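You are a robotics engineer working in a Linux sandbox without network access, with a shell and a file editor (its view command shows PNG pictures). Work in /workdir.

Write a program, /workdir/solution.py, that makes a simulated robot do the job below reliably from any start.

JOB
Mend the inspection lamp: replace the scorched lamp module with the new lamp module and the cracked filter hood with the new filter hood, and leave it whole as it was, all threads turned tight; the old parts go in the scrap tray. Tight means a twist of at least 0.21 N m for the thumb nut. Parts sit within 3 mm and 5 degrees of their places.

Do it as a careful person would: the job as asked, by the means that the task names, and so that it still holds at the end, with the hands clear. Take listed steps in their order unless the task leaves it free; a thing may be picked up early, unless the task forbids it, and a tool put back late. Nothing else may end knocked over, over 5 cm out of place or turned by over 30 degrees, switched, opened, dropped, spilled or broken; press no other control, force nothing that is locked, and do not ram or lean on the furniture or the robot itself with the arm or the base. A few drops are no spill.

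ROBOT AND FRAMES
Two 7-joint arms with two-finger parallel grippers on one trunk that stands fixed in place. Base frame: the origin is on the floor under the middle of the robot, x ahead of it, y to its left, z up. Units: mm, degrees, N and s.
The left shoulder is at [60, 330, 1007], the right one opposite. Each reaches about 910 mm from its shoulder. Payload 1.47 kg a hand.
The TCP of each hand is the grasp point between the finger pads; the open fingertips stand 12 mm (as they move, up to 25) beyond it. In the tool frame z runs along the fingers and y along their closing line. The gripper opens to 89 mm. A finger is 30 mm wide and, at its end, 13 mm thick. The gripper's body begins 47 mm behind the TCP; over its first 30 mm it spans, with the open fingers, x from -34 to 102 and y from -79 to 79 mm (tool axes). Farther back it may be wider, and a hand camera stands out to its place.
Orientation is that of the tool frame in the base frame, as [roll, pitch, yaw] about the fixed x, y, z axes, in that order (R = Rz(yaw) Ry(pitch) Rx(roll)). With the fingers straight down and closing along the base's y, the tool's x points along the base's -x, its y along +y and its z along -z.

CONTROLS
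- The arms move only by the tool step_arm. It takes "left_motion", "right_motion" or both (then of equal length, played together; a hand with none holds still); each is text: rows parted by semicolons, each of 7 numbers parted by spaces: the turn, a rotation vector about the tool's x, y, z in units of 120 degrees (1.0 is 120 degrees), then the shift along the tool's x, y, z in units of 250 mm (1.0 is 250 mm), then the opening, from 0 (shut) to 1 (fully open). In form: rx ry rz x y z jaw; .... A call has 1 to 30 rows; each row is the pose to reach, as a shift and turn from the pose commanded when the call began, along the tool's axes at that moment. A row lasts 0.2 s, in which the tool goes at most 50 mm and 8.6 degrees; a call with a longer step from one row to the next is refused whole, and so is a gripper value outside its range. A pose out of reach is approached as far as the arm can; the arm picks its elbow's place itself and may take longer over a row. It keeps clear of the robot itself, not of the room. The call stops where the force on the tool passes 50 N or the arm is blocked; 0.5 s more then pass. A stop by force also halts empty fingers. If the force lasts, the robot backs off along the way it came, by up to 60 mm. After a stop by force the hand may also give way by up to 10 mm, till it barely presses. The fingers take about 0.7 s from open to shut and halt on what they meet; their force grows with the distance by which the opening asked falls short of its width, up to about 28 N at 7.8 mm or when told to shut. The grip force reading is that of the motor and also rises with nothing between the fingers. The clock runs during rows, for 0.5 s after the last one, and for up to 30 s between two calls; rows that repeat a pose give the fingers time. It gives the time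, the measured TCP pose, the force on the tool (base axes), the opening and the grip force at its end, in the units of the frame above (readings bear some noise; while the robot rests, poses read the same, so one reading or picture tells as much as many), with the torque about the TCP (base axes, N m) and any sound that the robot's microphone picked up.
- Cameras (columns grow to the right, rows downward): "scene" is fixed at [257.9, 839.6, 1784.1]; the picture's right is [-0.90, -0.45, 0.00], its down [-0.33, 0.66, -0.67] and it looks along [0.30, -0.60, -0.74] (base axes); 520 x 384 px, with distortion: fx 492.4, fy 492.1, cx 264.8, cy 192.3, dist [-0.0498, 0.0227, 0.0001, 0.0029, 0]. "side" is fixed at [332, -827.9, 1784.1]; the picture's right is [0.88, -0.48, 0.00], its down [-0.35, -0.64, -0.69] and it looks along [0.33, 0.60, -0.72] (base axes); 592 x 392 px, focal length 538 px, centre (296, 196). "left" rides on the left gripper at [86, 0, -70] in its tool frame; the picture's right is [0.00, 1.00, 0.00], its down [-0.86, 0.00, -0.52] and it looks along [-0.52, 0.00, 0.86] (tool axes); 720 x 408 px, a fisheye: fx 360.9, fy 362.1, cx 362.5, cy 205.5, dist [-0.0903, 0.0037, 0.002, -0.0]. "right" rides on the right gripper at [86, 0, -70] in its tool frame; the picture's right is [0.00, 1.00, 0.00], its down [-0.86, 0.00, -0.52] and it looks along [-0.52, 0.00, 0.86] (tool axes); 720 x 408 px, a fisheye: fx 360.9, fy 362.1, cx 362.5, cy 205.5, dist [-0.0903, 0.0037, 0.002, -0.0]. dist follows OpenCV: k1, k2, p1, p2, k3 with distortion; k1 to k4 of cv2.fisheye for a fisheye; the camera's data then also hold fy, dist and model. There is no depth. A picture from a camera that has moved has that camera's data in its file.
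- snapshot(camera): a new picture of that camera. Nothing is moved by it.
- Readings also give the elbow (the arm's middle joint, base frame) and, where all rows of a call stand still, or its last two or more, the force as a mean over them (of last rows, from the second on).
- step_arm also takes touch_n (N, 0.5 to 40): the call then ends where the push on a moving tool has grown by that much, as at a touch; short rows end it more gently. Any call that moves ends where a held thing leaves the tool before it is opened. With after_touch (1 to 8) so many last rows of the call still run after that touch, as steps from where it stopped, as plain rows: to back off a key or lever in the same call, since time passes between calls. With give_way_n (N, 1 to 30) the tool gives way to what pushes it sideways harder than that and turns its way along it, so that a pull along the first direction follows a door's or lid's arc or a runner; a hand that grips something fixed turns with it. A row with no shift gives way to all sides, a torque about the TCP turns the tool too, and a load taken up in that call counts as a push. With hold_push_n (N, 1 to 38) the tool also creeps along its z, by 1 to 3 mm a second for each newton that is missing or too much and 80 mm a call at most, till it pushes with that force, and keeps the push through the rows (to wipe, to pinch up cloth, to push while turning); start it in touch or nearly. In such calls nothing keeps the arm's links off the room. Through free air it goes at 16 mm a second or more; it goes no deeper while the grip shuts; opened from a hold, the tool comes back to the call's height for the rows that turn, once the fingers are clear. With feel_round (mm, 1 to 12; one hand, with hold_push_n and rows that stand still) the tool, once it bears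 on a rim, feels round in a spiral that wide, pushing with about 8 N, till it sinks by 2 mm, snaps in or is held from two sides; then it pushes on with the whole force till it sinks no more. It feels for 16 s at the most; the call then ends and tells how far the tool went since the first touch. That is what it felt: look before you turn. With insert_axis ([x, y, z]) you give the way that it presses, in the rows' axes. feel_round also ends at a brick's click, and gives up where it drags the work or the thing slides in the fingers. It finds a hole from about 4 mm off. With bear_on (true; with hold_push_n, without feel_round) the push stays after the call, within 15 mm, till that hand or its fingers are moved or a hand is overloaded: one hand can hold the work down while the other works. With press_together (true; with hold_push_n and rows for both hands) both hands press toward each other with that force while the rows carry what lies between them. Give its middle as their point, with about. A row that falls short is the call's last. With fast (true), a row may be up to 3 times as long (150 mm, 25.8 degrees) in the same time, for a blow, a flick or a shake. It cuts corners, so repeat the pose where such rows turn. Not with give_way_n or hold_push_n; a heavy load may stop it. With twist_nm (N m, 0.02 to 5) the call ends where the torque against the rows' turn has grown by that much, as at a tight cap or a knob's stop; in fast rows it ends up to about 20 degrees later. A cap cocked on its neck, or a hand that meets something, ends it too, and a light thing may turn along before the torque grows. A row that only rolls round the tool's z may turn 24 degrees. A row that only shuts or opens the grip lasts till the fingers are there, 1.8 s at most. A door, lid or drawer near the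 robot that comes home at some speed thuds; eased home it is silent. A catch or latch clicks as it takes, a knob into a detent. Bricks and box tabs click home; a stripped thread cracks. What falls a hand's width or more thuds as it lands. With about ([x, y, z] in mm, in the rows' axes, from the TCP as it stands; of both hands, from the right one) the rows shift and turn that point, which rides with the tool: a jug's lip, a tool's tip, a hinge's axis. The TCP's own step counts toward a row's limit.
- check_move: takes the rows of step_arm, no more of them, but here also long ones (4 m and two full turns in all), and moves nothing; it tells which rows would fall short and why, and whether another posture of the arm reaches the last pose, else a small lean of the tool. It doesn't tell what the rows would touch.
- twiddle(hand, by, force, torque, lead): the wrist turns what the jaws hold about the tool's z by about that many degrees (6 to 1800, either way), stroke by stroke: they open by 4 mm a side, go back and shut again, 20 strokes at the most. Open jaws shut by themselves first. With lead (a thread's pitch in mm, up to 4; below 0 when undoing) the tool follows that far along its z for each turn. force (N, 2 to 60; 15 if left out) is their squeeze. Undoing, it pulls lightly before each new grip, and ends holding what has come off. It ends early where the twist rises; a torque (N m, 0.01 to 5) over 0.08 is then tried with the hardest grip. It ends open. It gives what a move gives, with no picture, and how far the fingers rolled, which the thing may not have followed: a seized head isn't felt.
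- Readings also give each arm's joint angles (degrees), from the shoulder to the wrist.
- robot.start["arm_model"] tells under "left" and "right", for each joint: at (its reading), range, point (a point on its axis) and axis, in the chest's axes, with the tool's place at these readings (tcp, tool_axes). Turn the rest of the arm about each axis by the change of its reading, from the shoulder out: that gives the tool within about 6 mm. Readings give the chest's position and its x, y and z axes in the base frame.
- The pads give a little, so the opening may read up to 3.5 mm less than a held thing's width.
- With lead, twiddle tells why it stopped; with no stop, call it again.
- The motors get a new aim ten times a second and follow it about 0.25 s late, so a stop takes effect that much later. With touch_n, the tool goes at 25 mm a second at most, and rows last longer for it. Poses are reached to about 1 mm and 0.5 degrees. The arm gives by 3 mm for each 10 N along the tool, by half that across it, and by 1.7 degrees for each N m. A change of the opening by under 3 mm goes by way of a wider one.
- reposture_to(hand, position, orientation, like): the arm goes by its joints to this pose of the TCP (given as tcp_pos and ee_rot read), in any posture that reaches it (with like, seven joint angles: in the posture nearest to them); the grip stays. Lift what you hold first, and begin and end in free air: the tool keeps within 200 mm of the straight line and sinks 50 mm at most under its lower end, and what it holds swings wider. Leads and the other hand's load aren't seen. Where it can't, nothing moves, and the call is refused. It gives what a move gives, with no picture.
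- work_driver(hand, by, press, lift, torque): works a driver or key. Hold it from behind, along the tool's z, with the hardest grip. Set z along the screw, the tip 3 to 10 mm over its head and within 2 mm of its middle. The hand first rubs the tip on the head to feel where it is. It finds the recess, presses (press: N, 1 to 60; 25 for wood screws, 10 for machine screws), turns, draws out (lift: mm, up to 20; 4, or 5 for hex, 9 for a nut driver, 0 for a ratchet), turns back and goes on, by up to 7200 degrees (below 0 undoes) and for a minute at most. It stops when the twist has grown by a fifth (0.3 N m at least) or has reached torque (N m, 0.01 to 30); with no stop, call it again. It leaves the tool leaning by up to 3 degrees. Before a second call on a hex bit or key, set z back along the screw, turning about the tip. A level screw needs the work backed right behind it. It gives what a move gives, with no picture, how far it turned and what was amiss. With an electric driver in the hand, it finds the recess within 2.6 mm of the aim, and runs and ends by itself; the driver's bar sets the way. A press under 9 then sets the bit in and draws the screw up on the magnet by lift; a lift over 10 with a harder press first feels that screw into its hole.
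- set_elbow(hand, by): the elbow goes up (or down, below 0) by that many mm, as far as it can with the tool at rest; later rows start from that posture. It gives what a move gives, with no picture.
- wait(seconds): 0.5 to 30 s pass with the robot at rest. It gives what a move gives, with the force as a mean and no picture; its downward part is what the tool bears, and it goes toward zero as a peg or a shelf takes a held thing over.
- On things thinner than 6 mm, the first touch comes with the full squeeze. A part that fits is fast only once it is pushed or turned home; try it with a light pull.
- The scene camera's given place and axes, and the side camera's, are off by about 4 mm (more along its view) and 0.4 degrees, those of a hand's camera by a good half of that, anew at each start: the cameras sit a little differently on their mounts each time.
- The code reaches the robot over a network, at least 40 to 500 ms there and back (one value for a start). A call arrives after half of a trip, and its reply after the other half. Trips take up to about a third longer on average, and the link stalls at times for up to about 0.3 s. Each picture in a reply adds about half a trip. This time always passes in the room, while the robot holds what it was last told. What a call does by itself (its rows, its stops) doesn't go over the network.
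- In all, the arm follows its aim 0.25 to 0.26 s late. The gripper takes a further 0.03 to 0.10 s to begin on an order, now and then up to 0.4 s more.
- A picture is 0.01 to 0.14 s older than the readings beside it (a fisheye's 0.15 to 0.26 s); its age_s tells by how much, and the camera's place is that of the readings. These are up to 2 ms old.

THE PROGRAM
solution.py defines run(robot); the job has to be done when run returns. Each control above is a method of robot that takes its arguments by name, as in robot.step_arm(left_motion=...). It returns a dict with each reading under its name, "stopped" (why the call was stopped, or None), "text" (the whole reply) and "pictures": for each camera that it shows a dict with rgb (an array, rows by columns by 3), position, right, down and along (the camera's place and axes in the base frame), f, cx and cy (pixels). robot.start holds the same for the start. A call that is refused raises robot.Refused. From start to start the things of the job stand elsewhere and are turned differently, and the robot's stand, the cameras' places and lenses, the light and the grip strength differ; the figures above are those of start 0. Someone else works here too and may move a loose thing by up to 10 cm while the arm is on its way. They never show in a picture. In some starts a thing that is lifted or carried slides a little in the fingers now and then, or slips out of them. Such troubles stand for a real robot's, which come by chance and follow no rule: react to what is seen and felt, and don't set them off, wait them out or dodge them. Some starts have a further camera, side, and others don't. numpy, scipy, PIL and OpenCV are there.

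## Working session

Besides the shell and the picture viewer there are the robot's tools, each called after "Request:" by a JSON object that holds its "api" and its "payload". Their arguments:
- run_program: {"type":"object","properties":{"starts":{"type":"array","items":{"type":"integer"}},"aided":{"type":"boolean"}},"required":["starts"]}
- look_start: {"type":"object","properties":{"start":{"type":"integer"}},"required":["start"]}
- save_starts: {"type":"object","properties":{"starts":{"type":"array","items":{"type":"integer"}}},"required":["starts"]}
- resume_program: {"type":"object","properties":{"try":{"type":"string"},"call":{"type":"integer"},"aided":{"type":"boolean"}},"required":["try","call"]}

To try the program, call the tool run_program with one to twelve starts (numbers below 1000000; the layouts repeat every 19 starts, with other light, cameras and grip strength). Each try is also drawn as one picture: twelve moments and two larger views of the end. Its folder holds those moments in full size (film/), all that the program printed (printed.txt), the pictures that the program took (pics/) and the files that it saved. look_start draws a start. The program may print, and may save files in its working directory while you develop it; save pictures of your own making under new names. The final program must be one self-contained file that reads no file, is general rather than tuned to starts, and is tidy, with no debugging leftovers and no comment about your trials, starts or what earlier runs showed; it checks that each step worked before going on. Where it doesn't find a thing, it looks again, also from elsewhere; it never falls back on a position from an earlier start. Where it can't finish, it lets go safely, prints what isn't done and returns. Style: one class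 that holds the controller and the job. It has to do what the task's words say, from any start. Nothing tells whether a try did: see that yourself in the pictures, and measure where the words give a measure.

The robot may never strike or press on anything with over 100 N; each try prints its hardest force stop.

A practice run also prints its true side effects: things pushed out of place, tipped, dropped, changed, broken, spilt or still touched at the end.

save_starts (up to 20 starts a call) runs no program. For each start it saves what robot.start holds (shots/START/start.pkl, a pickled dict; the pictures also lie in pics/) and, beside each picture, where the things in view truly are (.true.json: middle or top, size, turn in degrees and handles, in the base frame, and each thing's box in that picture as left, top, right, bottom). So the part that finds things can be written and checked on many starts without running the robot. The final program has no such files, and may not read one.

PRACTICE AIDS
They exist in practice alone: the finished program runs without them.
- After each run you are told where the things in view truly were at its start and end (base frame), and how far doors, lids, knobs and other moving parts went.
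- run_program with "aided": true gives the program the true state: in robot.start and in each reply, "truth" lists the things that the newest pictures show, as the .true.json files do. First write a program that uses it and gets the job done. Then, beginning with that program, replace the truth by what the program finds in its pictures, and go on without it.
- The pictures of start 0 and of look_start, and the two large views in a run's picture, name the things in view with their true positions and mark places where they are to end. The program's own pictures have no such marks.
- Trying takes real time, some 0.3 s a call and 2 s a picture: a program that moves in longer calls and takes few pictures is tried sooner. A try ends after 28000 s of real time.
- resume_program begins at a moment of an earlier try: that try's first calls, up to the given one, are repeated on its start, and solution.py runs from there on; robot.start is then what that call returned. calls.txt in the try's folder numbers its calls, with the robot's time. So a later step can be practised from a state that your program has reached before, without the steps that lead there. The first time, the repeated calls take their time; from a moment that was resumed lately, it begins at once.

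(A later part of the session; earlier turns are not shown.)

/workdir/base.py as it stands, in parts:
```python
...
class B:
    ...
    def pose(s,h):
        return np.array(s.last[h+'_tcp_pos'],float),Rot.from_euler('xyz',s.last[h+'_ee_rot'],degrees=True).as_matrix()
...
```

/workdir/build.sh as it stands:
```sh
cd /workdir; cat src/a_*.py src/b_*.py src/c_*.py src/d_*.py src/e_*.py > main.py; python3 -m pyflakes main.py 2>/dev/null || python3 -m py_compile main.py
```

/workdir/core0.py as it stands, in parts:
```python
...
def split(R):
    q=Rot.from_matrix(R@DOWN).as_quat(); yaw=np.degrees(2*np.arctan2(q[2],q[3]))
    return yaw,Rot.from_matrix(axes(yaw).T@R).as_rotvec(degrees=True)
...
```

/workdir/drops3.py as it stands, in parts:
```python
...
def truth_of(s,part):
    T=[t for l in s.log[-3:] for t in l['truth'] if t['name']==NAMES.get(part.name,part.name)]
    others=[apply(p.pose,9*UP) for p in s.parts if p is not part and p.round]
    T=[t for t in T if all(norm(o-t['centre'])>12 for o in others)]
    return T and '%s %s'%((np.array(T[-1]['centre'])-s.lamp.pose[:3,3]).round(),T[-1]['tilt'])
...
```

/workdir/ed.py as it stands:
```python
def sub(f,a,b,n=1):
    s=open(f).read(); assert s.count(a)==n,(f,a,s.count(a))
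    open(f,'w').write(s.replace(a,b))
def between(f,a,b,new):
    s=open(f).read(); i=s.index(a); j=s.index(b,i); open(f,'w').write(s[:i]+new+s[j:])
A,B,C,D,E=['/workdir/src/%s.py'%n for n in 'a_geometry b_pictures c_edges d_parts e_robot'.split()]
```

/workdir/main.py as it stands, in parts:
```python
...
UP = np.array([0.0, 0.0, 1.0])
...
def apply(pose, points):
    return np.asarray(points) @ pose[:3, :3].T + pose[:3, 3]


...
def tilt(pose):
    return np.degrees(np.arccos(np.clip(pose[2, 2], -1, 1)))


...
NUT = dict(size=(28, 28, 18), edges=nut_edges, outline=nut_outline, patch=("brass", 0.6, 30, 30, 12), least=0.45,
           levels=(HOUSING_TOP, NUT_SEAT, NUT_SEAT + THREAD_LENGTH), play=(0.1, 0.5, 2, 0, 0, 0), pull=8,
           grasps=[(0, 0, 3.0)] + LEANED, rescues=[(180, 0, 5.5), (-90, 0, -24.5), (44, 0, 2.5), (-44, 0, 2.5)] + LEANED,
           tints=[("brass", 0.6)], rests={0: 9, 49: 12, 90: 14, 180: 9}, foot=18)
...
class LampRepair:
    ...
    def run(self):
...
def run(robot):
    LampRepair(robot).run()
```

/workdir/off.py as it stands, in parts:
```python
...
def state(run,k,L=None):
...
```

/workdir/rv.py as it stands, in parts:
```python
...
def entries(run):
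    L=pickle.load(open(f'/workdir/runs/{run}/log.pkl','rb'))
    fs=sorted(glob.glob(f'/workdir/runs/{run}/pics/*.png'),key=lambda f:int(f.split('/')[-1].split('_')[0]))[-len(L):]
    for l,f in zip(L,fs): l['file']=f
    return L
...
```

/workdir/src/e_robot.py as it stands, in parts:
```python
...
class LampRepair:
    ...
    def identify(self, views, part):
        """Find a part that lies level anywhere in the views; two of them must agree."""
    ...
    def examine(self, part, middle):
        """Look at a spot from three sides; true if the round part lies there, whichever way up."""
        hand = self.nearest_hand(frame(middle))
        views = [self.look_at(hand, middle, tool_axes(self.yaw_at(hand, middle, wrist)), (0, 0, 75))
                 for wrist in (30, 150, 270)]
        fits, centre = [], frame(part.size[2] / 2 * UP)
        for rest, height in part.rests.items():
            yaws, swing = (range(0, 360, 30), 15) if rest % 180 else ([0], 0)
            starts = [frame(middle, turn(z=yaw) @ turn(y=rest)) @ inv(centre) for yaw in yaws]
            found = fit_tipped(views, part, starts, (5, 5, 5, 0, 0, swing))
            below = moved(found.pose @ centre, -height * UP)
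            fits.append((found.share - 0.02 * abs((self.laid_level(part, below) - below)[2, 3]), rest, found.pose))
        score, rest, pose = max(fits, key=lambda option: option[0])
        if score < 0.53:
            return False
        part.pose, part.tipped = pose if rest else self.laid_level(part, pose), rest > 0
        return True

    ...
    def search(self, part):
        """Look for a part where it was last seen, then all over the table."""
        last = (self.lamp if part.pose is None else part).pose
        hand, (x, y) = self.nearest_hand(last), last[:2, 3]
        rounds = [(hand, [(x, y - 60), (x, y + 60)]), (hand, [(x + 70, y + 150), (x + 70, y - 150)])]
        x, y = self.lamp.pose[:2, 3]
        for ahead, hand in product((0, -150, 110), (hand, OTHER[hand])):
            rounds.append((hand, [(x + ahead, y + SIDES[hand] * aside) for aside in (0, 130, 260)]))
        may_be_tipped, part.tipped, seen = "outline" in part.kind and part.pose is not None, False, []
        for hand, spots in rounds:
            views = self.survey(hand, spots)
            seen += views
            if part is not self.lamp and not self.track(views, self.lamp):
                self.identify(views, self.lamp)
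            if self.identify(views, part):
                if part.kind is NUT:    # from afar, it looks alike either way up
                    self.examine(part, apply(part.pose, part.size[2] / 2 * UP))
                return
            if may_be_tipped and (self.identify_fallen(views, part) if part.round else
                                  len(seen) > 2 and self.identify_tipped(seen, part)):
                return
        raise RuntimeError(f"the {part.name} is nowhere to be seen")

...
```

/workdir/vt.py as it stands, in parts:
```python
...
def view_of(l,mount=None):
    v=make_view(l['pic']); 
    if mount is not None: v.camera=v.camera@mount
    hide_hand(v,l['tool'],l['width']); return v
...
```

Request:
{"api": "run_program", "payload": {"starts": [2,3,10,16,8,11], "aided": true}}

```text
start 2: the program ran to its end; ended at 309 s after 157 calls; force stops 0; side effects: none; picture: runs/033_start2/film.png
truly, at the start (base frame, mm): filter hood middle [581.0, 97.0, 751.0], turned -148.0 degrees; lamp module middle [583.0, -77.0, 751.0], turned 39.0 degrees; thumb nut middle [480.0, -37.0, 819.0], turned -90.0 degrees; thumb nut middle [480.0, -233.0, 819.0], turned -90.0 degrees; cracked filter hood middle [480.0, -135.0, 799.0], turned -90.0 degrees; tray top [523.0, -393.0, 744.0], turned -86.0 degrees; lamp housing middle [480.0, -135.0, 782.0], turned -90.0 degrees; scrap tray middle [523.0, -393.0, 752.0], turned -86.0 degrees; blue last forepart middle [446.0, 345.0, 751.0], turned -180.0 degrees
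truly, at the end (base frame, mm): filter hood middle [581.0, 97.0, 751.0], turned -148.0 degrees; lamp module middle [583.0, -77.0, 751.0], turned 39.0 degrees; thumb nut middle [402.0, -119.0, 749.0], turned 31.0 degrees; thumb nut middle [480.0, -233.0, 819.0], turned -90.0 degrees; cracked filter hood middle [480.0, -135.0, 799.0], turned -90.0 degrees; tray top [523.0, -393.0, 744.0], turned -86.0 degrees; lamp housing middle [480.0, -135.0, 782.0], turned -90.0 degrees; scrap tray middle [523.0, -393.0, 752.0], turned -86.0 degrees; yellow last heel middle [529.0, 435.0, 774.0], turned -180.0 degrees; blue last forepart middle [446.0, 345.0, 751.0], turned -180.0 degrees; yellow instep block middle [609.0, 430.0, 763.0], turned -180.0 degrees; orange last heel middle [636.0, 520.0, 774.0], turned -180.0 degrees; orange instep block middle [605.0, 345.0, 763.0], turned -180.0 degrees; lamp leaflet middle [803.0, -245.0, 873.0], turned -84.0 degrees
FAILED TypeError("'NoneType' object is not subscriptable")

start 3: the program ran to its end; ended at 288 s after 160 calls; force stops 0; side effects: none; picture: runs/033_start3/film.png
truly, at the start (base frame, mm): filter hood middle [521.0, 349.0, 751.0], turned 6.0 degrees; lamp module middle [432.0, 0.0, 751.0], turned -176.0 degrees; thumb nut middle [530.0, 113.0, 819.0], turned -90.0 degrees; thumb nut middle [530.0, -83.0, 819.0], turned -90.0 degrees; cracked filter hood middle [530.0, 15.0, 799.0], turned -90.0 degrees; tray top [552.0, -243.0, 744.0], turned -76.0 degrees; lamp housing middle [530.0, 15.0, 782.0], turned -90.0 degrees; scrap tray middle [552.0, -243.0, 752.0], turned -76.0 degrees; blue last forepart middle [496.0, 495.0, 751.0], turned -180.0 degrees
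truly, at the end (base frame, mm): filter hood middle [521.0, 349.0, 751.0], turned 6.0 degrees; lamp module middle [432.0, 0.0, 751.0], turned -176.0 degrees; thumb nut middle [664.0, 17.0, 749.0], turned -88.0 degrees; thumb nut middle [530.0, -82.0, 819.0], turned -90.0 degrees; cracked filter hood middle [530.0, 16.0, 799.0], turned -90.0 degrees; tray top [552.0, -243.0, 744.0], turned -76.0 degrees; lamp housing middle [530.0, 16.0, 782.0], turned -90.0 degrees; lamp leaflet middle [907.0, 52.0, 873.0], turned -84.0 degrees; scrap tray middle [552.0, -243.0, 752.0], turned -76.0 degrees
FAILED TypeError("'NoneType' object is not subscriptable")

start 10: the program ran to its end; ended at 284 s after 164 calls; force stops 0; side effects: none; picture: runs/033_start10/film.png
truly, at the start (base frame, mm): filter hood middle [569.0, 230.0, 751.0], turned 32.0 degrees; lamp module middle [666.0, 83.0, 751.0], turned -123.0 degrees; thumb nut middle [580.0, 113.0, 819.0], turned -90.0 degrees; thumb nut middle [580.0, -83.0, 819.0], turned -90.0 degrees; cracked filter hood middle [580.0, 15.0, 799.0], turned -90.0 degrees; tray top [600.0, -204.0, 744.0], turned -84.0 degrees; scrap tray middle [600.0, -204.0, 752.0], turned -84.0 degrees; lamp housing middle [580.0, 15.0, 782.0], turned -90.0 degrees; blue last forepart middle [546.0, 495.0, 751.0], turned -180.0 degrees
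truly, at the end (base frame, mm): filter hood middle [569.0, 230.0, 751.0], turned 32.0 degrees; lamp module middle [666.0, 83.0, 751.0], turned -123.0 degrees; thumb nut middle [791.0, -44.0, 749.0], turned -112.0 degrees; thumb nut middle [580.0, -82.0, 819.0], turned -90.0 degrees; cracked filter hood middle [579.0, 16.0, 799.0], turned -90.0 degrees; tray top [600.0, -204.0, 744.0], turned -84.0 degrees; lamp housing middle [579.0, 16.0, 782.0], turned -90.0 degrees; scrap tray middle [600.0, -204.0, 752.0], turned -84.0 degrees; lamp leaflet middle [893.0, 105.0, 873.0], turned -79.0 degrees; blue last forepart middle [546.0, 495.0, 751.0], turned -180.0 degrees; yellow last heel middle [629.0, 585.0, 774.0], turned -180.0 degrees; green last forepart middle [551.0, 670.0, 751.0], turned -180.0 degrees
FAILED TypeError("'NoneType' object is not subscriptable")

start 16: the program ran to its end; ended at 381 s after 226 calls; force stops 0; side effects: none; picture: runs/033_start16/film.png
truly, at the start (base frame, mm): filter hood middle [481.0, 173.0, 751.0], turned 103.0 degrees; lamp module middle [612.0, -20.0, 751.0], turned 133.0 degrees; thumb nut middle [530.0, -37.0, 819.0], turned -90.0 degrees; thumb nut middle [530.0, -233.0, 819.0], turned -90.0 degrees; cracked filter hood middle [530.0, -135.0, 799.0], turned -90.0 degrees; tray top [536.0, -345.0, 744.0], turned -88.0 degrees; lamp housing middle [530.0, -135.0, 782.0], turned -90.0 degrees; scrap tray middle [536.0, -345.0, 752.0], turned -88.0 degrees; blue last forepart middle [496.0, 345.0, 751.0], turned -180.0 degrees
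truly, at the end (base frame, mm): filter hood middle [481.0, 173.0, 751.0], turned 103.0 degrees; lamp module middle [612.0, -20.0, 751.0], turned 133.0 degrees; thumb nut middle [478.0, -162.0, 754.0], turned 107.0 degrees; thumb nut middle [530.0, -233.0, 819.0], turned -90.0 degrees; cracked filter hood middle [530.0, -135.0, 799.0], turned -90.0 degrees; tray top [536.0, -345.0, 744.0], turned -88.0 degrees; lamp housing middle [530.0, -135.0, 782.0], turned -90.0 degrees; scrap tray middle [536.0, -345.0, 752.0], turned -88.0 degrees; green last forepart middle [502.0, 520.0, 751.0], turned -180.0 degrees; blue last forepart middle [496.0, 345.0, 751.0], turned -180.0 degrees; yellow last heel middle [579.0, 435.0, 774.0], turned -180.0 degrees; lamp leaflet middle [847.0, -88.0, 873.0], turned -80.0 degrees; yellow instep block middle [659.0, 430.0, 763.0], turned -180.0 degrees; orange last heel middle [686.0, 520.0, 774.0], turned -180.0 degrees; pin block middle [420.0, 765.0, 749.0], turned -90.0 degrees
FAILED TypeError("'NoneType' object is not subscriptable")

start 8: the program ran to its end; ended at 276 s after 158 calls; force stops 0; side effects: none; picture: runs/033_start8/film.png
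truly, at the start (base frame, mm): filter hood middle [437.0, 227.0, 751.0], turned -11.0 degrees; lamp module middle [605.0, -85.0, 751.0], turned 65.0 degrees; thumb nut middle [480.0, 13.0, 819.0], turned -90.0 degrees; thumb nut middle [480.0, -183.0, 819.0], turned -90.0 degrees; cracked filter hood middle [480.0, -85.0, 799.0], turned -90.0 degrees; tray top [505.0, -323.0, 744.0], turned -82.0 degrees; scrap tray middle [505.0, -323.0, 752.0], turned -82.0 degrees; lamp housing middle [480.0, -85.0, 782.0], turned -90.0 degrees; lamp leaflet middle [812.0, -120.0, 873.0], turned -102.0 degrees; blue last forepart middle [446.0, 395.0, 751.0], turned -180.0 degrees
truly, at the end (base frame, mm): filter hood middle [437.0, 227.0, 751.0], turned -11.0 degrees; lamp module middle [605.0, -85.0, 751.0], turned 65.0 degrees; thumb nut middle [325.0, -61.0, 749.0], turned -169.0 degrees; thumb nut middle [480.0, -183.0, 819.0], turned -90.0 degrees; cracked filter hood middle [480.0, -85.0, 799.0], turned -90.0 degrees; tray top [505.0, -323.0, 744.0], turned -82.0 degrees; lamp housing middle [480.0, -85.0, 782.0], turned -90.0 degrees; blue last forepart middle [446.0, 395.0, 751.0], turned -180.0 degrees; yellow last heel middle [529.0, 485.0, 774.0], turned -180.0 degrees; green last forepart middle [452.0, 570.0, 751.0], turned -180.0 degrees; scrap tray middle [505.0, -323.0, 752.0], turned -82.0 degrees; yellow instep block middle [609.0, 480.0, 763.0], turned -180.0 degrees; orange instep block middle [605.0, 395.0, 763.0], turned -180.0 degrees; orange last heel middle [636.0, 570.0, 774.0], turned -180.0 degrees
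FAILED TypeError("'NoneType' object is not subscriptable")

start 11: the program ran to its end; ended at 324 s after 166 calls; force stops 0; side effects: none; picture: runs/033_start11/film.png
truly, at the start (base frame, mm): filter hood middle [482.0, 167.0, 751.0], turned -16.0 degrees; lamp module middle [648.0, -126.0, 751.0], turned -123.0 degrees; thumb nut middle [530.0, 63.0, 819.0], turned -90.0 degrees; thumb nut middle [530.0, -133.0, 819.0], turned -90.0 degrees; cracked filter hood middle [530.0, -35.0, 799.0], turned -90.0 degrees; tray top [538.0, -285.0, 744.0], turned -76.0 degrees; scrap tray middle [538.0, -285.0, 752.0], turned -76.0 degrees; lamp housing middle [530.0, -35.0, 782.0], turned -90.0 degrees; blue last forepart middle [496.0, 445.0, 751.0], turned -180.0 degrees
truly, at the end (base frame, mm): filter hood middle [482.0, 167.0, 751.0], turned -16.0 degrees; lamp module middle [648.0, -126.0, 751.0], turned -123.0 degrees; thumb nut middle [398.0, 18.0, 749.0], turned -74.0 degrees; thumb nut middle [530.0, -133.0, 819.0], turned -90.0 degrees; cracked filter hood middle [530.0, -35.0, 799.0], turned -90.0 degrees; tray top [538.0, -285.0, 744.0], turned -76.0 degrees; lamp housing middle [530.0, -35.0, 782.0], turned -90.0 degrees; scrap tray middle [538.0, -285.0, 752.0], turned -76.0 degrees; lamp leaflet middle [826.0, 32.0, 873.0], turned -92.0 degrees
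FAILED TypeError("'NoneType' object is not subscriptable")
```

```bash
cd /workdir && grep -A12 Traceback runs/033_start2/trace.txt | tail -8; sed -i 's/if p is not part and p.round\]/if p is not part and p.round and p.pose is not None]/' drops3.py
```

```text
    deliver()
    ~~~~~~~^^
  File "/workdir/drops3.py", line 21, in deliver
    finally: print(part.name,'drop',truth_of(s,part),'seen %.0f'%tilt(part.pose),end=' ')
                                    ~~~~~~~~^^^^^^^^
  File "/workdir/drops3.py", line 5, in truth_of
    others=[apply(p.pose,9*UP) for p in s.parts if p is not part and p.round]
            ~~~~~^^^^^^^^^^^^^
```

Request:
{"api": "run_program", "payload": {"starts": [2,3,16,8,11], "aided": true}}

```text
start 2: the program ran to its end; ended at 817 s after 414 calls; force stops 0; side effects: ul nut0 on the floor; picture: runs/034_start2/film.png
truly, at the start (base frame, mm): filter hood middle [581.0, 97.0, 751.0], turned -148.0 degrees; lamp module middle [583.0, -77.0, 751.0], turned 39.0 degrees; thumb nut middle [480.0, -37.0, 819.0], turned -90.0 degrees; thumb nut middle [480.0, -233.0, 819.0], turned -90.0 degrees; cracked filter hood middle [480.0, -135.0, 799.0], turned -90.0 degrees; tray top [523.0, -393.0, 744.0], turned -86.0 degrees; lamp housing middle [480.0, -135.0, 782.0], turned -90.0 degrees; scrap tray middle [523.0, -393.0, 752.0], turned -86.0 degrees; blue last forepart middle [446.0, 345.0, 751.0], turned -180.0 degrees
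truly, at the end (base frame, mm): filter hood middle [581.0, 97.0, 751.0], turned -148.0 degrees; lamp module middle [382.0, -114.0, 751.0], turned -27.0 degrees; thumb nut middle [-203.0, -1336.0, 15.0], turned -112.0 degrees; thumb nut middle [480.0, -233.0, 819.0], turned -90.0 degrees; cracked filter hood middle [480.0, -135.0, 799.0], turned -90.0 degrees; tray top [523.0, -393.0, 744.0], turned -86.0 degrees; green last forepart middle [452.0, 520.0, 751.0], turned -180.0 degrees; yellow last heel middle [529.0, 435.0, 774.0], turned -180.0 degrees; blue last forepart middle [446.0, 345.0, 751.0], turned -180.0 degrees; lamp housing middle [480.0, -135.0, 782.0], turned -90.0 degrees; yellow instep block middle [609.0, 430.0, 763.0], turned -180.0 degrees; orange last heel middle [636.0, 520.0, 774.0], turned -180.0 degrees; orange instep block middle [605.0, 345.0, 763.0], turned -180.0 degrees; pin block middle [370.0, 765.0, 749.0], turned -90.0 degrees
thumb nut drop [ -683. -1201.  -724.] 90 seen 0 RuntimeError('the thumb nut is nowhere to be seen')
new module drop [-97. -37.  12.] 180 seen 180 -> [-121.  -40.   12.] 0 128 s
new module drop [135.  21.  12.] 180 seen 180 -> [-97.  21.  12.] 0 131 s

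start 3: the program ran to its end; ended at 1529 s after 829 calls; force stops 0; side effects: none; picture: runs/034_start3/film.png
truly, at the start (base frame, mm): filter hood middle [521.0, 349.0, 751.0], turned 6.0 degrees; lamp module middle [432.0, 0.0, 751.0], turned -176.0 degrees; thumb nut middle [530.0, 113.0, 819.0], turned -90.0 degrees; thumb nut middle [530.0, -83.0, 819.0], turned -90.0 degrees; cracked filter hood middle [530.0, 15.0, 799.0], turned -90.0 degrees; tray top [552.0, -243.0, 744.0], turned -76.0 degrees; lamp housing middle [530.0, 15.0, 782.0], turned -90.0 degrees; scrap tray middle [552.0, -243.0, 752.0], turned -76.0 degrees; blue last forepart middle [496.0, 495.0, 751.0], turned -180.0 degrees
truly, at the end (base frame, mm): filter hood middle [521.0, 349.0, 751.0], turned 6.0 degrees; lamp module middle [167.0, -18.0, 57.0], turned 156.0 degrees; thumb nut middle [584.0, 15.0, 752.0], turned -63.0 degrees; thumb nut middle [530.0, -83.0, 819.0], turned -90.0 degrees; cracked filter hood middle [530.0, 15.0, 799.0], turned -90.0 degrees; tray top [552.0, -243.0, 744.0], turned -76.0 degrees; blue last forepart middle [496.0, 495.0, 751.0], turned -180.0 degrees; orange instep block middle [655.0, 495.0, 763.0], turned -180.0 degrees; lamp housing middle [530.0, 15.0, 782.0], turned -90.0 degrees; scrap tray middle [552.0, -243.0, 752.0], turned -76.0 degrees; yellow last heel middle [579.0, 585.0, 774.0], turned -180.0 degrees
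thumb nut drop [53. -1. 13.] 23 seen 0 -> [53. -1. 13.] 23 59 s
no hand can take the thumb nut from where it seems to be
no hand can take the thumb nut from where it seems to be
no hand can take the thumb nut from where it seems to be
no hand can take the thumb nut from where it seems to be
no hand can take the thumb nut from where it seems to be
no hand can take the thumb nut from where it seems to be
no hand can take the thumb nut from where it seems to be
no hand can take the thumb nut from where it seems to be
no hand can take the thumb nut from where it seems to be
no hand can take the thumb nut from where it seems to be
no hand can take the thumb nut from where it seems to be
no hand can take the thumb nut from where it seems to be
RuntimeError('the thumb nut could not be brought to its place')
new module drop [-364.  -34. -682.] 0 seen 0 RuntimeError('the new module is nowhere to be seen')

start 16: the program ran to its end; ended at 1415 s after 822 calls; force stops 0; side effects: ul nut0 was dropped, not set down; picture: runs/034_start16/film.png
truly, at the start (base frame, mm): filter hood middle [481.0, 173.0, 751.0], turned 103.0 degrees; lamp module middle [612.0, -20.0, 751.0], turned 133.0 degrees; thumb nut middle [530.0, -37.0, 819.0], turned -90.0 degrees; thumb nut middle [530.0, -233.0, 819.0], turned -90.0 degrees; cracked filter hood middle [530.0, -135.0, 799.0], turned -90.0 degrees; tray top [536.0, -345.0, 744.0], turned -88.0 degrees; lamp housing middle [530.0, -135.0, 782.0], turned -90.0 degrees; scrap tray middle [536.0, -345.0, 752.0], turned -88.0 degrees; blue last forepart middle [496.0, 345.0, 751.0], turned -180.0 degrees
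truly, at the end (base frame, mm): filter hood middle [481.0, 173.0, 751.0], turned 103.0 degrees; lamp module middle [432.0, -96.0, 751.0], turned -159.0 degrees; thumb nut middle [120.0, -122.0, 55.0], turned 94.0 degrees; thumb nut middle [530.0, -233.0, 819.0], turned -90.0 degrees; cracked filter hood middle [530.0, -135.0, 799.0], turned -90.0 degrees; tray top [536.0, -345.0, 744.0], turned -88.0 degrees; green last forepart middle [502.0, 520.0, 751.0], turned -180.0 degrees; blue last forepart middle [496.0, 345.0, 751.0], turned -180.0 degrees; yellow last heel middle [579.0, 435.0, 774.0], turned -180.0 degrees; lamp housing middle [530.0, -135.0, 782.0], turned -90.0 degrees; yellow instep block middle [659.0, 430.0, 763.0], turned -180.0 degrees; orange last heel middle [686.0, 520.0, 774.0], turned -180.0 degrees; pin block middle [420.0, 765.0, 749.0], turned -90.0 degrees
thumb nut drop [-60. -10.  10.] 180 seen 0 -> [-60. -10.  10.] 180 94 s
no hand can take the thumb nut from where it seems to be
thumb nut drop [-60.  46.  10.] 180 seen 180 -> [-100.   40.   10.] 0 127 s
thumb nut drop [ 19. -19.  83.] 56 seen 49 the thumb nut is not where it was
-> [ 20. -19.  83.] 56 68 s
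the thumb nut is not where it was
the thumb nut is not where it was
the thumb nut is not where it was
thumb nut drop [-410.   13. -684.] 180 seen 0 RuntimeError('the thumb nut is nowhere to be seen')
new module drop [104.  31.  12.] 180 seen 180 -> [-99.  40.  12.] 0 108 s
new module drop [-78.  36.  17.] 90 seen 90 -> [-97.  38.  12.] 0 120 s

start 8: the program ran to its end; ended at 733 s after 423 calls; force stops 0; side effects: ul nut0 on the floor; picture: runs/034_start8/film.png
truly, at the start (base frame, mm): filter hood middle [437.0, 227.0, 751.0], turned -11.0 degrees; lamp module middle [605.0, -85.0, 751.0], turned 65.0 degrees; thumb nut middle [480.0, 13.0, 819.0], turned -90.0 degrees; thumb nut middle [480.0, -183.0, 819.0], turned -90.0 degrees; cracked filter hood middle [480.0, -85.0, 799.0], turned -90.0 degrees; tray top [505.0, -323.0, 744.0], turned -82.0 degrees; scrap tray middle [505.0, -323.0, 752.0], turned -82.0 degrees; lamp housing middle [480.0, -85.0, 782.0], turned -90.0 degrees; lamp leaflet middle [812.0, -120.0, 873.0], turned -102.0 degrees; blue last forepart middle [446.0, 395.0, 751.0], turned -180.0 degrees
truly, at the end (base frame, mm): filter hood middle [437.0, 227.0, 751.0], turned -11.0 degrees; lamp module middle [630.0, -40.0, 751.0], turned -160.0 degrees; thumb nut middle [-412.0, 1416.0, 15.0], turned -20.0 degrees; thumb nut middle [480.0, -183.0, 819.0], turned -90.0 degrees; cracked filter hood middle [480.0, -85.0, 799.0], turned -90.0 degrees; tray top [505.0, -323.0, 744.0], turned -82.0 degrees; lamp housing middle [480.0, -85.0, 782.0], turned -90.0 degrees; blue last forepart middle [446.0, 395.0, 751.0], turned -180.0 degrees; yellow last heel middle [529.0, 485.0, 774.0], turned -180.0 degrees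; green last forepart middle [452.0, 570.0, 751.0], turned -180.0 degrees; yellow instep block middle [609.0, 480.0, 763.0], turned -180.0 degrees; orange instep block middle [605.0, 395.0, 763.0], turned -180.0 degrees; orange last heel middle [636.0, 570.0, 774.0], turned -180.0 degrees
thumb nut drop [-162.   32.   10.] 180 seen 180 -> [-140.   41.   10.] 0 131 s
thumb nut drop [-893. 1501. -724.] 90 seen 0 RuntimeError('the thumb nut is nowhere to be seen')
new module drop [-131.   21.   12.] 180 seen 180 -> [-139.   18.   12.] 0 114 s
new module drop [150.  45.  12.] 0 seen 0 -> [150.  45.  12.] 0 10 s

start 11: the program ran to its end; ended at 1244 s after 637 calls; force stops 0; side effects: ul nut0 was dropped, not set down; picture: runs/034_start11/film.png
truly, at the start (base frame, mm): filter hood middle [482.0, 167.0, 751.0], turned -16.0 degrees; lamp module middle [648.0, -126.0, 751.0], turned -123.0 degrees; thumb nut middle [530.0, 63.0, 819.0], turned -90.0 degrees; thumb nut middle [530.0, -133.0, 819.0], turned -90.0 degrees; cracked filter hood middle [530.0, -35.0, 799.0], turned -90.0 degrees; tray top [538.0, -285.0, 744.0], turned -76.0 degrees; scrap tray middle [538.0, -285.0, 752.0], turned -76.0 degrees; lamp housing middle [530.0, -35.0, 782.0], turned -90.0 degrees; blue last forepart middle [496.0, 445.0, 751.0], turned -180.0 degrees
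truly, at the end (base frame, mm): filter hood middle [482.0, 167.0, 751.0], turned -16.0 degrees; lamp module middle [711.0, 11.0, 751.0], turned -121.0 degrees; thumb nut middle [401.0, -34.0, 749.0], turned -117.0 degrees; thumb nut middle [530.0, -133.0, 819.0], turned -90.0 degrees; cracked filter hood middle [530.0, -35.0, 799.0], turned -90.0 degrees; tray top [538.0, -285.0, 744.0], turned -76.0 degrees; lamp leaflet middle [826.0, 32.0, 873.0], turned -92.0 degrees; lamp housing middle [530.0, -35.0, 782.0], turned -90.0 degrees; scrap tray middle [538.0, -285.0, 752.0], turned -76.0 degrees; orange instep block middle [655.0, 445.0, 763.0], turned -180.0 degrees
thumb nut drop [-149.   53.   10.] 0 seen 0 -> [-149.   53.   10.] 0 42 s
thumb nut drop [-132.   15.   16.] 90 seen 90 -> [-121.   20.   10.] 0 154 s
thumb nut drop [-175.   26.   10.] 180 seen 180 -> [-140.   20.   10.] 0 143 s
thumb nut drop [-111.  -39.   10.] 0 seen 0 -> [-111.  -39.   10.] 0 35 s
thumb nut drop [-129.    0.   10.] 0 seen 0 -> [-129.    0.   10.] 0 40 s
new module drop [181.  46.  12.] 180 seen 180 no hand can take the new module from where it seems to be
no hand can take the new module from where it seems to be
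no hand can take the new module from where it seems to be
no hand can take the new module from where it seems to be
no hand can take the new module from where it seems to be
no hand can take the new module from where it seems to be
no hand can take the new module from where it seems to be
no hand can take the new module from where it seems to be
no hand can take the new module from where it seems to be
no hand can take the new module from where it seems to be
no hand can take the new module from where it seems to be
RuntimeError('the new module could not be brought to its place')
```

```bash
cd /workdir && f(){ awk -v a=$2 -v b=$3 '$1>a && $1<b' runs/034_start$1/trace.txt | grep -v 'track True lamp' | sed 's/ q=.*//' | cut -c1-${4:-150}; }; grep DROP runs/034_start16/trace.txt | tr '\n' ' '; echo; f 16 240 420 | grep -v ' \. ' | grep -v '>' | head -30; echo ....; f 16 560 860 | grep -v ' \. ' | grep -v '>' | head -50
```

```text
 249.5 DROP  510.9 DROP  667.5 DROP  931.9 DROP 1157.4 DROP 1294.8 DROP 
 241.2 <close_on True thumb nut at [429.7 -34.  748.4] err [ 0.7 -0.  -0.6] tilt 0/0 
 246.4 <sits_well True thumb nut at [429.9 -34.7 870. ] err [ 0.9 -0.7 -1. ] tilt 0/0 hold [-0.3 -0.3 27.8] 78 51] [0.78 51] [0.80 52] [0.15 10] [0.15
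 246.4 <lift True thumb nut at [429.9 -34.7 870. ] err [ 0.9 -0.7 -1. ] tilt 0/0 hold [-0.3 -0.3 27.8] 
 246.4 <fetch True thumb nut at [429.9 -34.7 870. ] err [ 0.9 -0.7 -1. ] tilt 0/0 hold [-0.3 -0.3 27.8] 
 249.5 DROP
 263.4 <identify False thumb nut at [ 503.8 -142.   870.7] err [-26.2  91.   51.7] tilt 0/0 22] [0.97 122] [0.97 122] [0.97 122] [0.97 122]
 263.4 <identify_fallen False thumb nut at [ 503.8 -142.   870.7] err [-26.2  91.   51.7] tilt 0/0 
 270.0 <identify False thumb nut at [ 503.8 -142.   870.7] err [-26.2  91.   51.7] tilt 0/0 93] [0.92 117] [0.92 117] [0.93 118] [0.93 118]
 270.0 <identify_fallen False thumb nut at [ 503.8 -142.   870.7] err [-26.2  91.   51.7] tilt 0/0 
 278.9 <identify False thumb nut at [ 503.8 -142.   870.7] err [-26.2  91.   51.7] tilt 0/0 17] [0.96 121] [0.96 121] [0.96 121] [0.96 121]
 278.9 <identify_fallen False thumb nut at [ 503.8 -142.   870.7] err [-26.2  91.   51.7] tilt 0/0 
 293.0 <identify False thumb nut at [ 503.8 -142.   870.7] err [-26.2  91.   51.7] tilt 0/0 19] [0.95 120] [0.95 120] [0.94 119] [0.94 119]
 308.7 <examine False thumb nut at [ 503.8 -142.   870.7] err [-26.2  91.   51.7] tilt 0/0 
 308.7 <identify_fallen False thumb nut at [ 503.8 -142.   870.7] err [-26.2  91.   51.7] tilt 0/0 
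 328.8 <identify True thumb nut at [ 554.7 -239.3  794.4] err [ 24.7  -6.3 -24.6] tilt 0/0 6 121] [0.91 68] [0.95 71] [0.93 70] [0.93 70]
 343.4 <examine False thumb nut at [ 554.7 -239.3  794.4] err [ 24.7  -6.3 -24.6] tilt 0/0 
 343.4 <search None thumb nut at [ 554.7 -239.3  794.4] err [ 24.7  -6.3 -24.6] tilt 0/0 
 343.4  plan None 0.1s
 343.4 <table_places  thumb nut at [ 554.7 -239.3  794.4] err [ 24.7  -6.3 -24.6] tilt 0/0 
 343.4  plan None 0.1s
 343.4  plan None 0.1s
 357.5 <identify False thumb nut at [ 554.7 -239.3  794.4] err [ 24.7  -6.3 -24.6] tilt 0/0 23] [0.97 122] [0.97 122] [0.97 122] [0.97 122]
 357.5 <identify_fallen False thumb nut at [ 554.7 -239.3  794.4] err [ 24.7  -6.3 -24.6] tilt 0/0 
 364.1 <identify True thumb nut at [ 469.4 -142.3  748.4] err [ 0.4  1.7 -0.6] tilt 180/0 98] [0.93 117] [0.93 117] [0.94 118] [0.94 118]
 378.3 <examine True thumb nut at [ 469.  -143.1  750.3] err [0.  0.9 1.3] tilt 180/180 
 378.3 <search None thumb nut at [ 469.  -143.1  750.3] err [0.  0.9 1.3] tilt 180/180 
 378.3 <fetch False thumb nut at [ 469.  -143.1  750.3] err [0.  0.9 1.3] tilt 180/180 
 378.3  plan ('left', 180, array([  0. ,   0. , -19.7]), array([-0.,  0.])) 0.0s
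 392.3 <track True thumb nut at [ 468.6 -144.7  750.3] err [-0.4 -0.7  1.3] tilt 180/180 116] [0.74 193] [0.74 193] [0.66 57] [0.18 16]
 398.1 <track True thumb nut at [ 468.6 -144.3  750.3] err [-0.4 -0.3  1.3] tilt 180/180 4 193] [0.66 57] [0.18 16] [0.53 46] [0.18 16]
....
 561.0 <track True thumb nut at [468.6 -88.2 750. ] err [-0.4 -0.2  1. ] tilt 180/180 14 12] [0.60 52] [0.14 12] [0.42 31] [0.22 17]
 563.0 <close_on True thumb nut at [468.6 -88.2 750. ] err [-0.4 -0.2  1. ] tilt 180/180 
 568.1 <sits_well False thumb nut at [467.9 -88.3 859.8] err [-0.1  0.7  0.8] tilt 179/180 hold [ 0.2  0.  20.7] 35 28] [0.34 27] [0.34 27] [0.18 14] 
 568.1 <lift True thumb nut at [467.9 -88.3 859.8] err [-0.1  0.7  0.8] tilt 179/180 hold [ 0.2  0.  20.7] 
 588.6 <hand_over None thumb nut at [488.8  -8.8 970.9] err [ 20.8  80.2 111.9] tilt 179/90 hold [ 1.5 -0.  34. ] 
 588.6 <table_places  thumb nut at [488.8  -8.8 970.9] err [ 20.8  80.2 111.9] tilt 179/90 hold [ 1.5 -0.  34. ] 
 602.2 <sits_well True thumb nut at [429.1 -92.3 865.8] err [-0.9  0.7 -0.2] tilt 1/0 hold [ 1.5  0.4 33.6] 0.51 33] [0.51 33] [0.14 9] [0.11 7] [0.11
 609.6 <sits_well True thumb nut at [429.2 -93.7 761.7] err [ 0.2  1.3 -0.3] tilt 1/0 hold [ 1.5  0.8 33.7] 0.57 37] [0.57 37] [0.11 7] [0.12 8] [0.12
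 613.0 <lower -0.13601853657144147 thumb nut at [429.2 -92.9 748.2] err [  0.2   2.1 -13.8] tilt 1/0 hold [ 1.5  0.8 33.7] 
 616.8 <track True thumb nut at [429.  -93.1 748.4] err [ 0.   0.9 -0.6] tilt 0/0 [0.11 7] [0.12 8] [0.12 8] [0.97 63] [0.97 63]
 616.8 <release True thumb nut at [429.  -93.1 748.4] err [ 0.   0.9 -0.6] tilt 0/0 
 616.8 <lay_on_table None thumb nut at [429.  -93.1 748.4] err [ 0.   0.9 -0.6] tilt 0/0 
 623.4 <identify True thumb nut at [428.7 -93.1 748.4] err [-0.3  0.9 -0.6] tilt 0/0  63] [0.95 247] [0.95 247] [0.71 89] [0.71 89]
 637.8 <examine True thumb nut at [429.1 -93.  748.4] err [ 0.1  1.  -0.6] tilt 0/0 
 637.8 <search None thumb nut at [429.1 -93.  748.4] err [ 0.1  1.  -0.6] tilt 0/0 
 637.8 <set_upright None thumb nut at [429.1 -93.  748.4] err [ 0.1  1.  -0.6] tilt 0/0 
 637.8 <fetch False thumb nut at [429.1 -93.  748.4] err [ 0.1  1.  -0.6] tilt 0/0 
 637.8  plan ('right', -15, array([ 0. ,  0. , 28.2]), array([0., 0.])) 0.0s
 647.5 <track True thumb nut at [429.  -93.  748.4] err [-0.   1.  -0.6] tilt 0/0 114] [0.64 168] [0.63 164] [0.95 62] [0.95 62]
 653.1 <track True thumb nut at [428.9 -93.  748.4] err [-0.1  1.  -0.6] tilt 0/0 3 164] [0.95 62] [0.95 62] [0.72 47] [0.74 48]
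 657.2 <track True thumb nut at [429.1 -93.4 748.4] err [ 0.1  0.6 -0.6] tilt 0/0 95 62] [0.72 47] [0.74 48] [0.62 40] [0.63 41]
 659.3 <close_on True thumb nut at [429.1 -93.4 748.4] err [ 0.1  0.6 -0.6] tilt 0/0 
 664.5 <sits_well True thumb nut at [429.2 -93.4 869.8] err [-0.8  0.6 -1.2] tilt 1/0 hold [-0.1  0.3 28.6] 0.48 31] [0.48 31] [0.14 9] [0.12 8] [0.14
 664.5 <lift True thumb nut at [429.2 -93.4 869.8] err [-0.8  0.6 -1.2] tilt 1/0 hold [-0.1  0.3 28.6] 
 664.5 <fetch True thumb nut at [429.2 -93.4 869.8] err [-0.8  0.6 -1.2] tilt 1/0 hold [-0.1  0.3 28.6] 
 667.5 DROP
 675.7 <identify True thumb nut at [ 547.  -152.9  818.4] err [-2.   0.1 -3.6] tilt 56/0 16] [0.91 115] [0.91 115] [0.90 114] [0.90 114]
 689.3 <examine True thumb nut at [ 549.  -152.3  822.6] err [-0.   0.7  0.6] tilt 56/49 
 689.3 <search None thumb nut at [ 549.  -152.3  822.6] err [-0.   0.7  0.6] tilt 56/49 
 689.3  plan ('left', 23, array([ 5. ,  0. , 30.7]), array([-15.,   0.])) 0.1s
 704.4 <track True thumb nut at [ 547.5 -153.3  822.6] err [-1.5 -0.3  0.6] tilt 56/49 35 76] [0.23 59] [0.25 66] [0.54 47] [0.49 43]
 707.4 <track False thumb nut at [ 547.5 -153.3  822.6] err [-1.5 -0.3  0.6] tilt 56/49 23 59] [0.25 66] [0.54 47] [0.49 43] [0.32 28]
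 721.4 <identify True thumb nut at [ 547.  -153.   818.4] err [-2.   0.  -3.6] tilt 56/0 21] [0.95 121] [0.95 121] [0.95 121] [0.95 121]
 735.2 <examine False thumb nut at [ 547.  -153.   818.4] err [-2.   0.  -3.6] tilt 56/0 
 735.2 <search None thumb nut at [ 547.  -153.   818.4] err [-2.   0.  -3.6] tilt 56/0 
 735.2 <close_on False thumb nut at [ 547.  -153.   818.4] err [-2.   0.  -3.6] tilt 56/0 
 735.2 <set_upright None thumb nut at [ 547.  -153.   818.4] err [-2.   0.  -3.6] tilt 56/0 
 735.2 <fetch False thumb nut at [ 547.  -153.   818.4] err [-2.   0.  -3.6] tilt 56/0 
 735.2  plan ('right', -37, array([ 0. ,  0. , 28.2]), array([0., 0.])) 0.1s
 744.4 <track False thumb nut at [ 547.  -153.   818.4] err [-2.   0.  -3.6] tilt 56/0 38 83] [0.25 66] [0.24 62] [0.31 20] [0.31 20]
 751.4 <identify True thumb nut at [ 547.  -152.9  818.4] err [-2.   0.1 -3.6] tilt 56/0 17] [0.92 116] [0.92 116] [0.91 115] [0.91 115]
 765.1 <examine False thumb nut at [ 547.  -152.9  818.4] err [-2.   0.1 -3.6] tilt 56/0 
 765.1 <search None thumb nut at [ 547.  -152.9  818.4] err [-2.   0.1 -3.6] tilt 56/0 
 765.1 <close_on False thumb nut at [ 547.  -152.9  818.4] err [-2.   0.1 -3.6] tilt 56/0 
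 765.1 <fetch False thumb nut at [ 547.  -152.9  818.4] err [-2.   0.1 -3.6] tilt 56/0 
 765.1  plan ('right', -37, array([ 0. ,  0. , 28.2]), array([0., 0.])) 0.1s
 774.3 <track False thumb nut at [ 547.  -152.9  818.4] err [-2.   0.1 -3.6] tilt 56/0 35 76] [0.26 67] [0.26 68] [0.29 19] [0.31 20]
 781.2 <identify True thumb nut at [ 547.1 -152.9  818.4] err [-1.9  0.1 -3.6] tilt 56/0 23] [0.98 123] [0.98 123] [0.98 123] [0.98 123]
 794.9 <examine False thumb nut at [ 547.1 -152.9  818.4] err [-1.9  0.1 -3.6] tilt 56/0 
 794.9 <search None thumb nut at [ 547.1 -152.9  818.4] err [-1.9  0.1 -3.6] tilt 56/0 
```

```bash
cd /workdir && cat > e1.py <<'E'
from ed import *
sub(E,'''            yaws, swing = (range(0, 360, 30), 15) if rest % 180 else ([0], 0)
''','''            yaws, swing, rock = range(0, 360, 30) if rest % 180 else [0], 15 * (rest % 180 > 0), 4 * (rest % 90 > 0)
''')
sub(E,"(5, 5, 5, 0, 0, swing))","(5, 5, 5, rock, rock, swing))")
sub(E,'''            if self.identify(views, part):
                if part.kind is NUT:    # from afar, it looks alike either way up
                    self.examine(part, apply(part.pose, part.size[2] / 2 * UP))
                return
''','''            if self.identify(views, part):
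                # from afar, a nut looks alike either way up
                if part.kind is not NUT or self.examine(part, apply(part.pose, part.size[2] / 2 * UP)):
                    return
''')
E
python e1.py && bash build.sh && cat > t_ex.py <<'E'
from off import *
import sys
from multiprocessing import Pool
NAMES={'new module':'lamp module','scorched module':'scorched lamp module','thumb nut':'thumb nut'}
def job(run):
    L=entries(run); out=[]
    names=[l.split('>examine ')[1].strip() for l in open('runs/'+run+'/trace.txt') if '>examine' in l]
    ks=[k for k,l in enumerate(L) if l['tag'].endswith('examine')][::3]; last=None
    for k,name in zip(ks,names):
        s=state(run,k,L); C=L[k:k+3]; middle=np.mean([apply(l['tool'],[0,0,75]) for l in C],axis=0)
        if last is not None and norm(middle-last)<6: continue
        last=middle
        part=[p for p in s.parts if p.name==name][0]
        it=iter([view_of(l) for l in C]); s.look_at=lambda *a: next(it)
        sc=[]; import main; old=main.fit_tipped
        def ft(*a):
            f=old(*a); sc.append('%.2f/%.0f'%(f.share,tilt(f.pose))); return f
        main.fit_tipped=ft; r=s.examine(part,middle); main.fit_tipped=old
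        T=[t for l in C for t in l['truth'] if t['name']==NAMES[name] and norm(middle-t['centre'])<25]
        out.append('%s %s %s true %s -> %s %s %s'%(run[4:],name[:5],(middle-s.lamp.pose[:3,3]).round(),T and T[0]['tilt'],r,r and round(tilt(part.pose)),' '.join(sc)))
    return out
if __name__=='__main__':
    for o in Pool(4).map(job,[d.split('/')[-1] for p in sys.argv[1:] for d in sorted(glob.glob('runs/%s*'%p))]): print('\n'.join(o))
E
nproc; OMP_NUM_THREADS=1 timeout 550 python t_ex.py 032 034
```

```text
2
start10 thumb [108. 640.  76.] true [] -> False False 0.08/0 0.13/57 0.14/90 0.07/180
start10 thumb [102. 649.  76.] true [] -> False False 0.08/0 0.10/44 0.14/90 0.08/180
start10 thumb [108. 641.  75.] true [] -> False False 0.08/0 0.13/55 0.10/90 0.06/180
start10 new m [ 78. -44.  75.] true [] -> False False 0.17/90 0.08/180
start10 thumb [108. 639.  75.] true [] -> False False 0.06/0 0.11/61 0.10/90 0.07/180
start10 thumb [112. 631.  74.] true [] -> False False 0.05/0 0.12/52 0.19/90 0.06/180
start10 thumb [108. 638.  75.] true [] -> False False 0.07/0 0.08/49 0.09/90 0.05/180
start10 scorc [145.  71.  74.] true [] -> False False 0.13/90 0.08/180
start16 thumb [-113.  -11.   76.] true [] -> False False 0.05/0 0.09/50 0.11/90 0.04/180
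start16 new m [-108.   -5.   75.] true [] -> False False 0.13/90 0.09/180
start16 new m [   5. -183.   75.] true [] -> False False 0.22/90 0.14/180
start16 thumb [161. 147.  74.] true [] -> False False 0.09/0 0.09/48 0.17/90 0.08/180
start2 thumb [-105.   60.   75.] true [] -> False False 0.10/0 0.15/45 0.18/90 0.10/180
start2 thumb [-22. 157.  75.] true [] -> False False 0.08/0 0.11/50 0.13/90 0.06/180
start2 thumb [-181.  -63.   75.] true [] -> False False 0.06/0 0.08/49 0.11/90 0.06/180
start2 new m [  1. -48.  75.] true [] -> False False 0.26/90 0.52/180
start2 new m [ 200. -119.   75.] true [] -> False False 0.24/90 0.08/180
start3 thumb [138.   0.  75.] true [] -> False False 0.14/0 0.13/51 0.17/90 0.07/180
start3 new m [109.  66.  75.] true [] -> False False 0.13/90 0.06/180
start3 new m [-103.  -53.   75.] true [] -> False False 0.13/90 0.09/180
start3 new m [12. 71. 76.] true [] -> False False 0.19/90 0.17/180
start3 thumb [-168.  -28.   74.] true [] -> False False 0.04/0 0.14/56 0.14/90 0.05/180
start3 thumb [-141.  -22.   75.] true [] -> False False 0.07/0 0.11/51 0.11/90 0.03/180
start3 thumb [-172.  -74.   75.] true [] -> False False 0.07/0 0.16/56 0.17/90 0.08/180
start3 thumb [-175.  -80.   75.] true [] -> False False 0.07/0 0.15/78 0.20/90 0.08/180
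start11 thumb [-148.   54.   75.] true [] -> False False 0.09/0 0.10/53 0.10/90 0.05/180
start11 thumb [-135.   17.   75.] true [] -> False False 0.10/0 0.18/37 0.15/90 0.08/180
start11 thumb [-120.   21.   75.] true [] -> False False 0.07/0 0.10/52 0.11/90 0.04/180
start11 thumb [-175.   27.   76.] true [] -> False False 0.07/0 0.13/54 0.13/90 0.06/180
start11 thumb [-139.   20.   75.] true [] -> False False 0.07/0 0.11/46 0.11/90 0.05/180
start11 thumb [-110.  -40.   75.] true [] -> False False 0.07/0 0.10/51 0.10/90 0.05/180
start11 thumb [-127.    1.   75.] true [] -> False False 0.07/0 0.16/52 0.09/90 0.04/180
start11 new m [163.  54.  75.] true [] -> False False 0.16/90 0.09/180
start16 thumb [151. 659.  75.] true [] -> False False 0.16/0 0.30/40 0.27/90 0.19/180
start16 thumb [  26. -105.   75.] true [] -> False False 0.12/0 0.11/59 0.09/90 0.08/180
start16 thumb [-60.  -9.  75.] true [] -> False False 0.10/0 0.15/47 0.14/90 0.11/180
start16 thumb [-100.    2.   75.] true [] -> False False 0.07/0 0.15/48 0.11/90 0.09/180
start16 thumb [-62.  47.  75.] true [] -> False False 0.13/0 0.17/60 0.14/90 0.09/180
start16 thumb [-100.   41.   75.] true [] -> False False 0.05/0 0.20/55 0.10/90 0.05/180
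start16 thumb [ 17. -20.  79.] true 56 -> True 60 0.25/0 0.73/60 0.42/90 0.26/180
start16 thumb [-99. -19.  75.] true [] -> False False 0.08/0 0.11/49 0.12/90 0.09/180
start16 thumb [164. 674.  75.] true [] -> False False 0.08/0 0.17/52 0.18/90 0.10/180
start16 thumb [148. 654.  75.] true [] -> False False 0.19/0 0.33/39 0.27/90 0.23/180
start16 thumb [143. 636.  76.] true [] -> False False 0.11/0 0.17/58 0.18/90 0.14/180
start16 thumb [155. 664.  75.] true [] -> False False 0.15/0 0.28/41 0.23/90 0.21/180
start16 new m [104.  31.  76.] true [] -> False False 0.10/90 0.07/180
start16 new m [-76.  37.  75.] true [] -> False False 0.16/90 0.06/180
start2 thumb [159. 670.  75.] true [] -> False False 0.11/0 0.16/53 0.17/90 0.11/180
start2 thumb [158. 665.  75.] true [] -> False False 0.18/0 0.28/39 0.24/90 0.22/180
start2 thumb [155. 482.  75.] true [] -> False False 0.14/0 0.19/62 0.26/90 0.12/180
start2 thumb [156. 666.  75.] true [] -> False False 0.19/0 0.34/39 0.25/90 0.22/180
start2 new m [-97. -37.  74.] true [] -> False False 0.16/90 0.10/180
start2 new m [134.  21.  75.] true [] -> False False 0.09/90 0.05/180
start3 thumb [57. -0. 75.] true [] -> False False 0.08/0 0.15/51 0.19/90 0.07/180
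start3 thumb [144. 660.  74.] true [] -> False False 0.19/0 0.23/48 0.25/90 0.15/180
start3 thumb [61. -1. 76.] true [] -> False False 0.09/0 0.16/52 0.13/90 0.07/180
start3 thumb [143. 665.  74.] true [] -> False False 0.16/0 0.31/43 0.20/90 0.16/180
start3 thumb [56. -1. 75.] true [] -> False False 0.09/0 0.11/51 0.11/90 0.05/180
start3 thumb [145. 657.  75.] true [] -> False False 0.19/0 0.26/42 0.26/90 0.17/180
start3 thumb [61. -1. 75.] true [] -> False False 0.08/0 0.12/53 0.15/90 0.03/180
start3 thumb [143. 664.  75.] true [] -> False False 0.14/0 0.24/45 0.24/90 0.16/180
start3 thumb [55. -1. 75.] true [] -> False False 0.10/0 0.12/53 0.14/90 0.07/180
start3 new m [106. 560.  75.] true [] -> False False 0.12/90 0.07/180
start8 thumb [-162.   33.   75.] true [] -> False False 0.07/0 0.24/53 0.18/90 0.07/180
start8 thumb [-140.   40.   75.] true [] -> False False 0.07/0 0.09/52 0.10/90 0.05/180
start8 thumb [ 17. -97.  76.] true 0 -> False False 0.12/0 0.49/36 0.53/90 0.15/180
start8 thumb [158. 668.  74.] true [] -> False False 0.13/0 0.27/39 0.25/90 0.20/180
start8 new m [-132.   19.   75.] true [] -> False False 0.15/90 0.08/180
```

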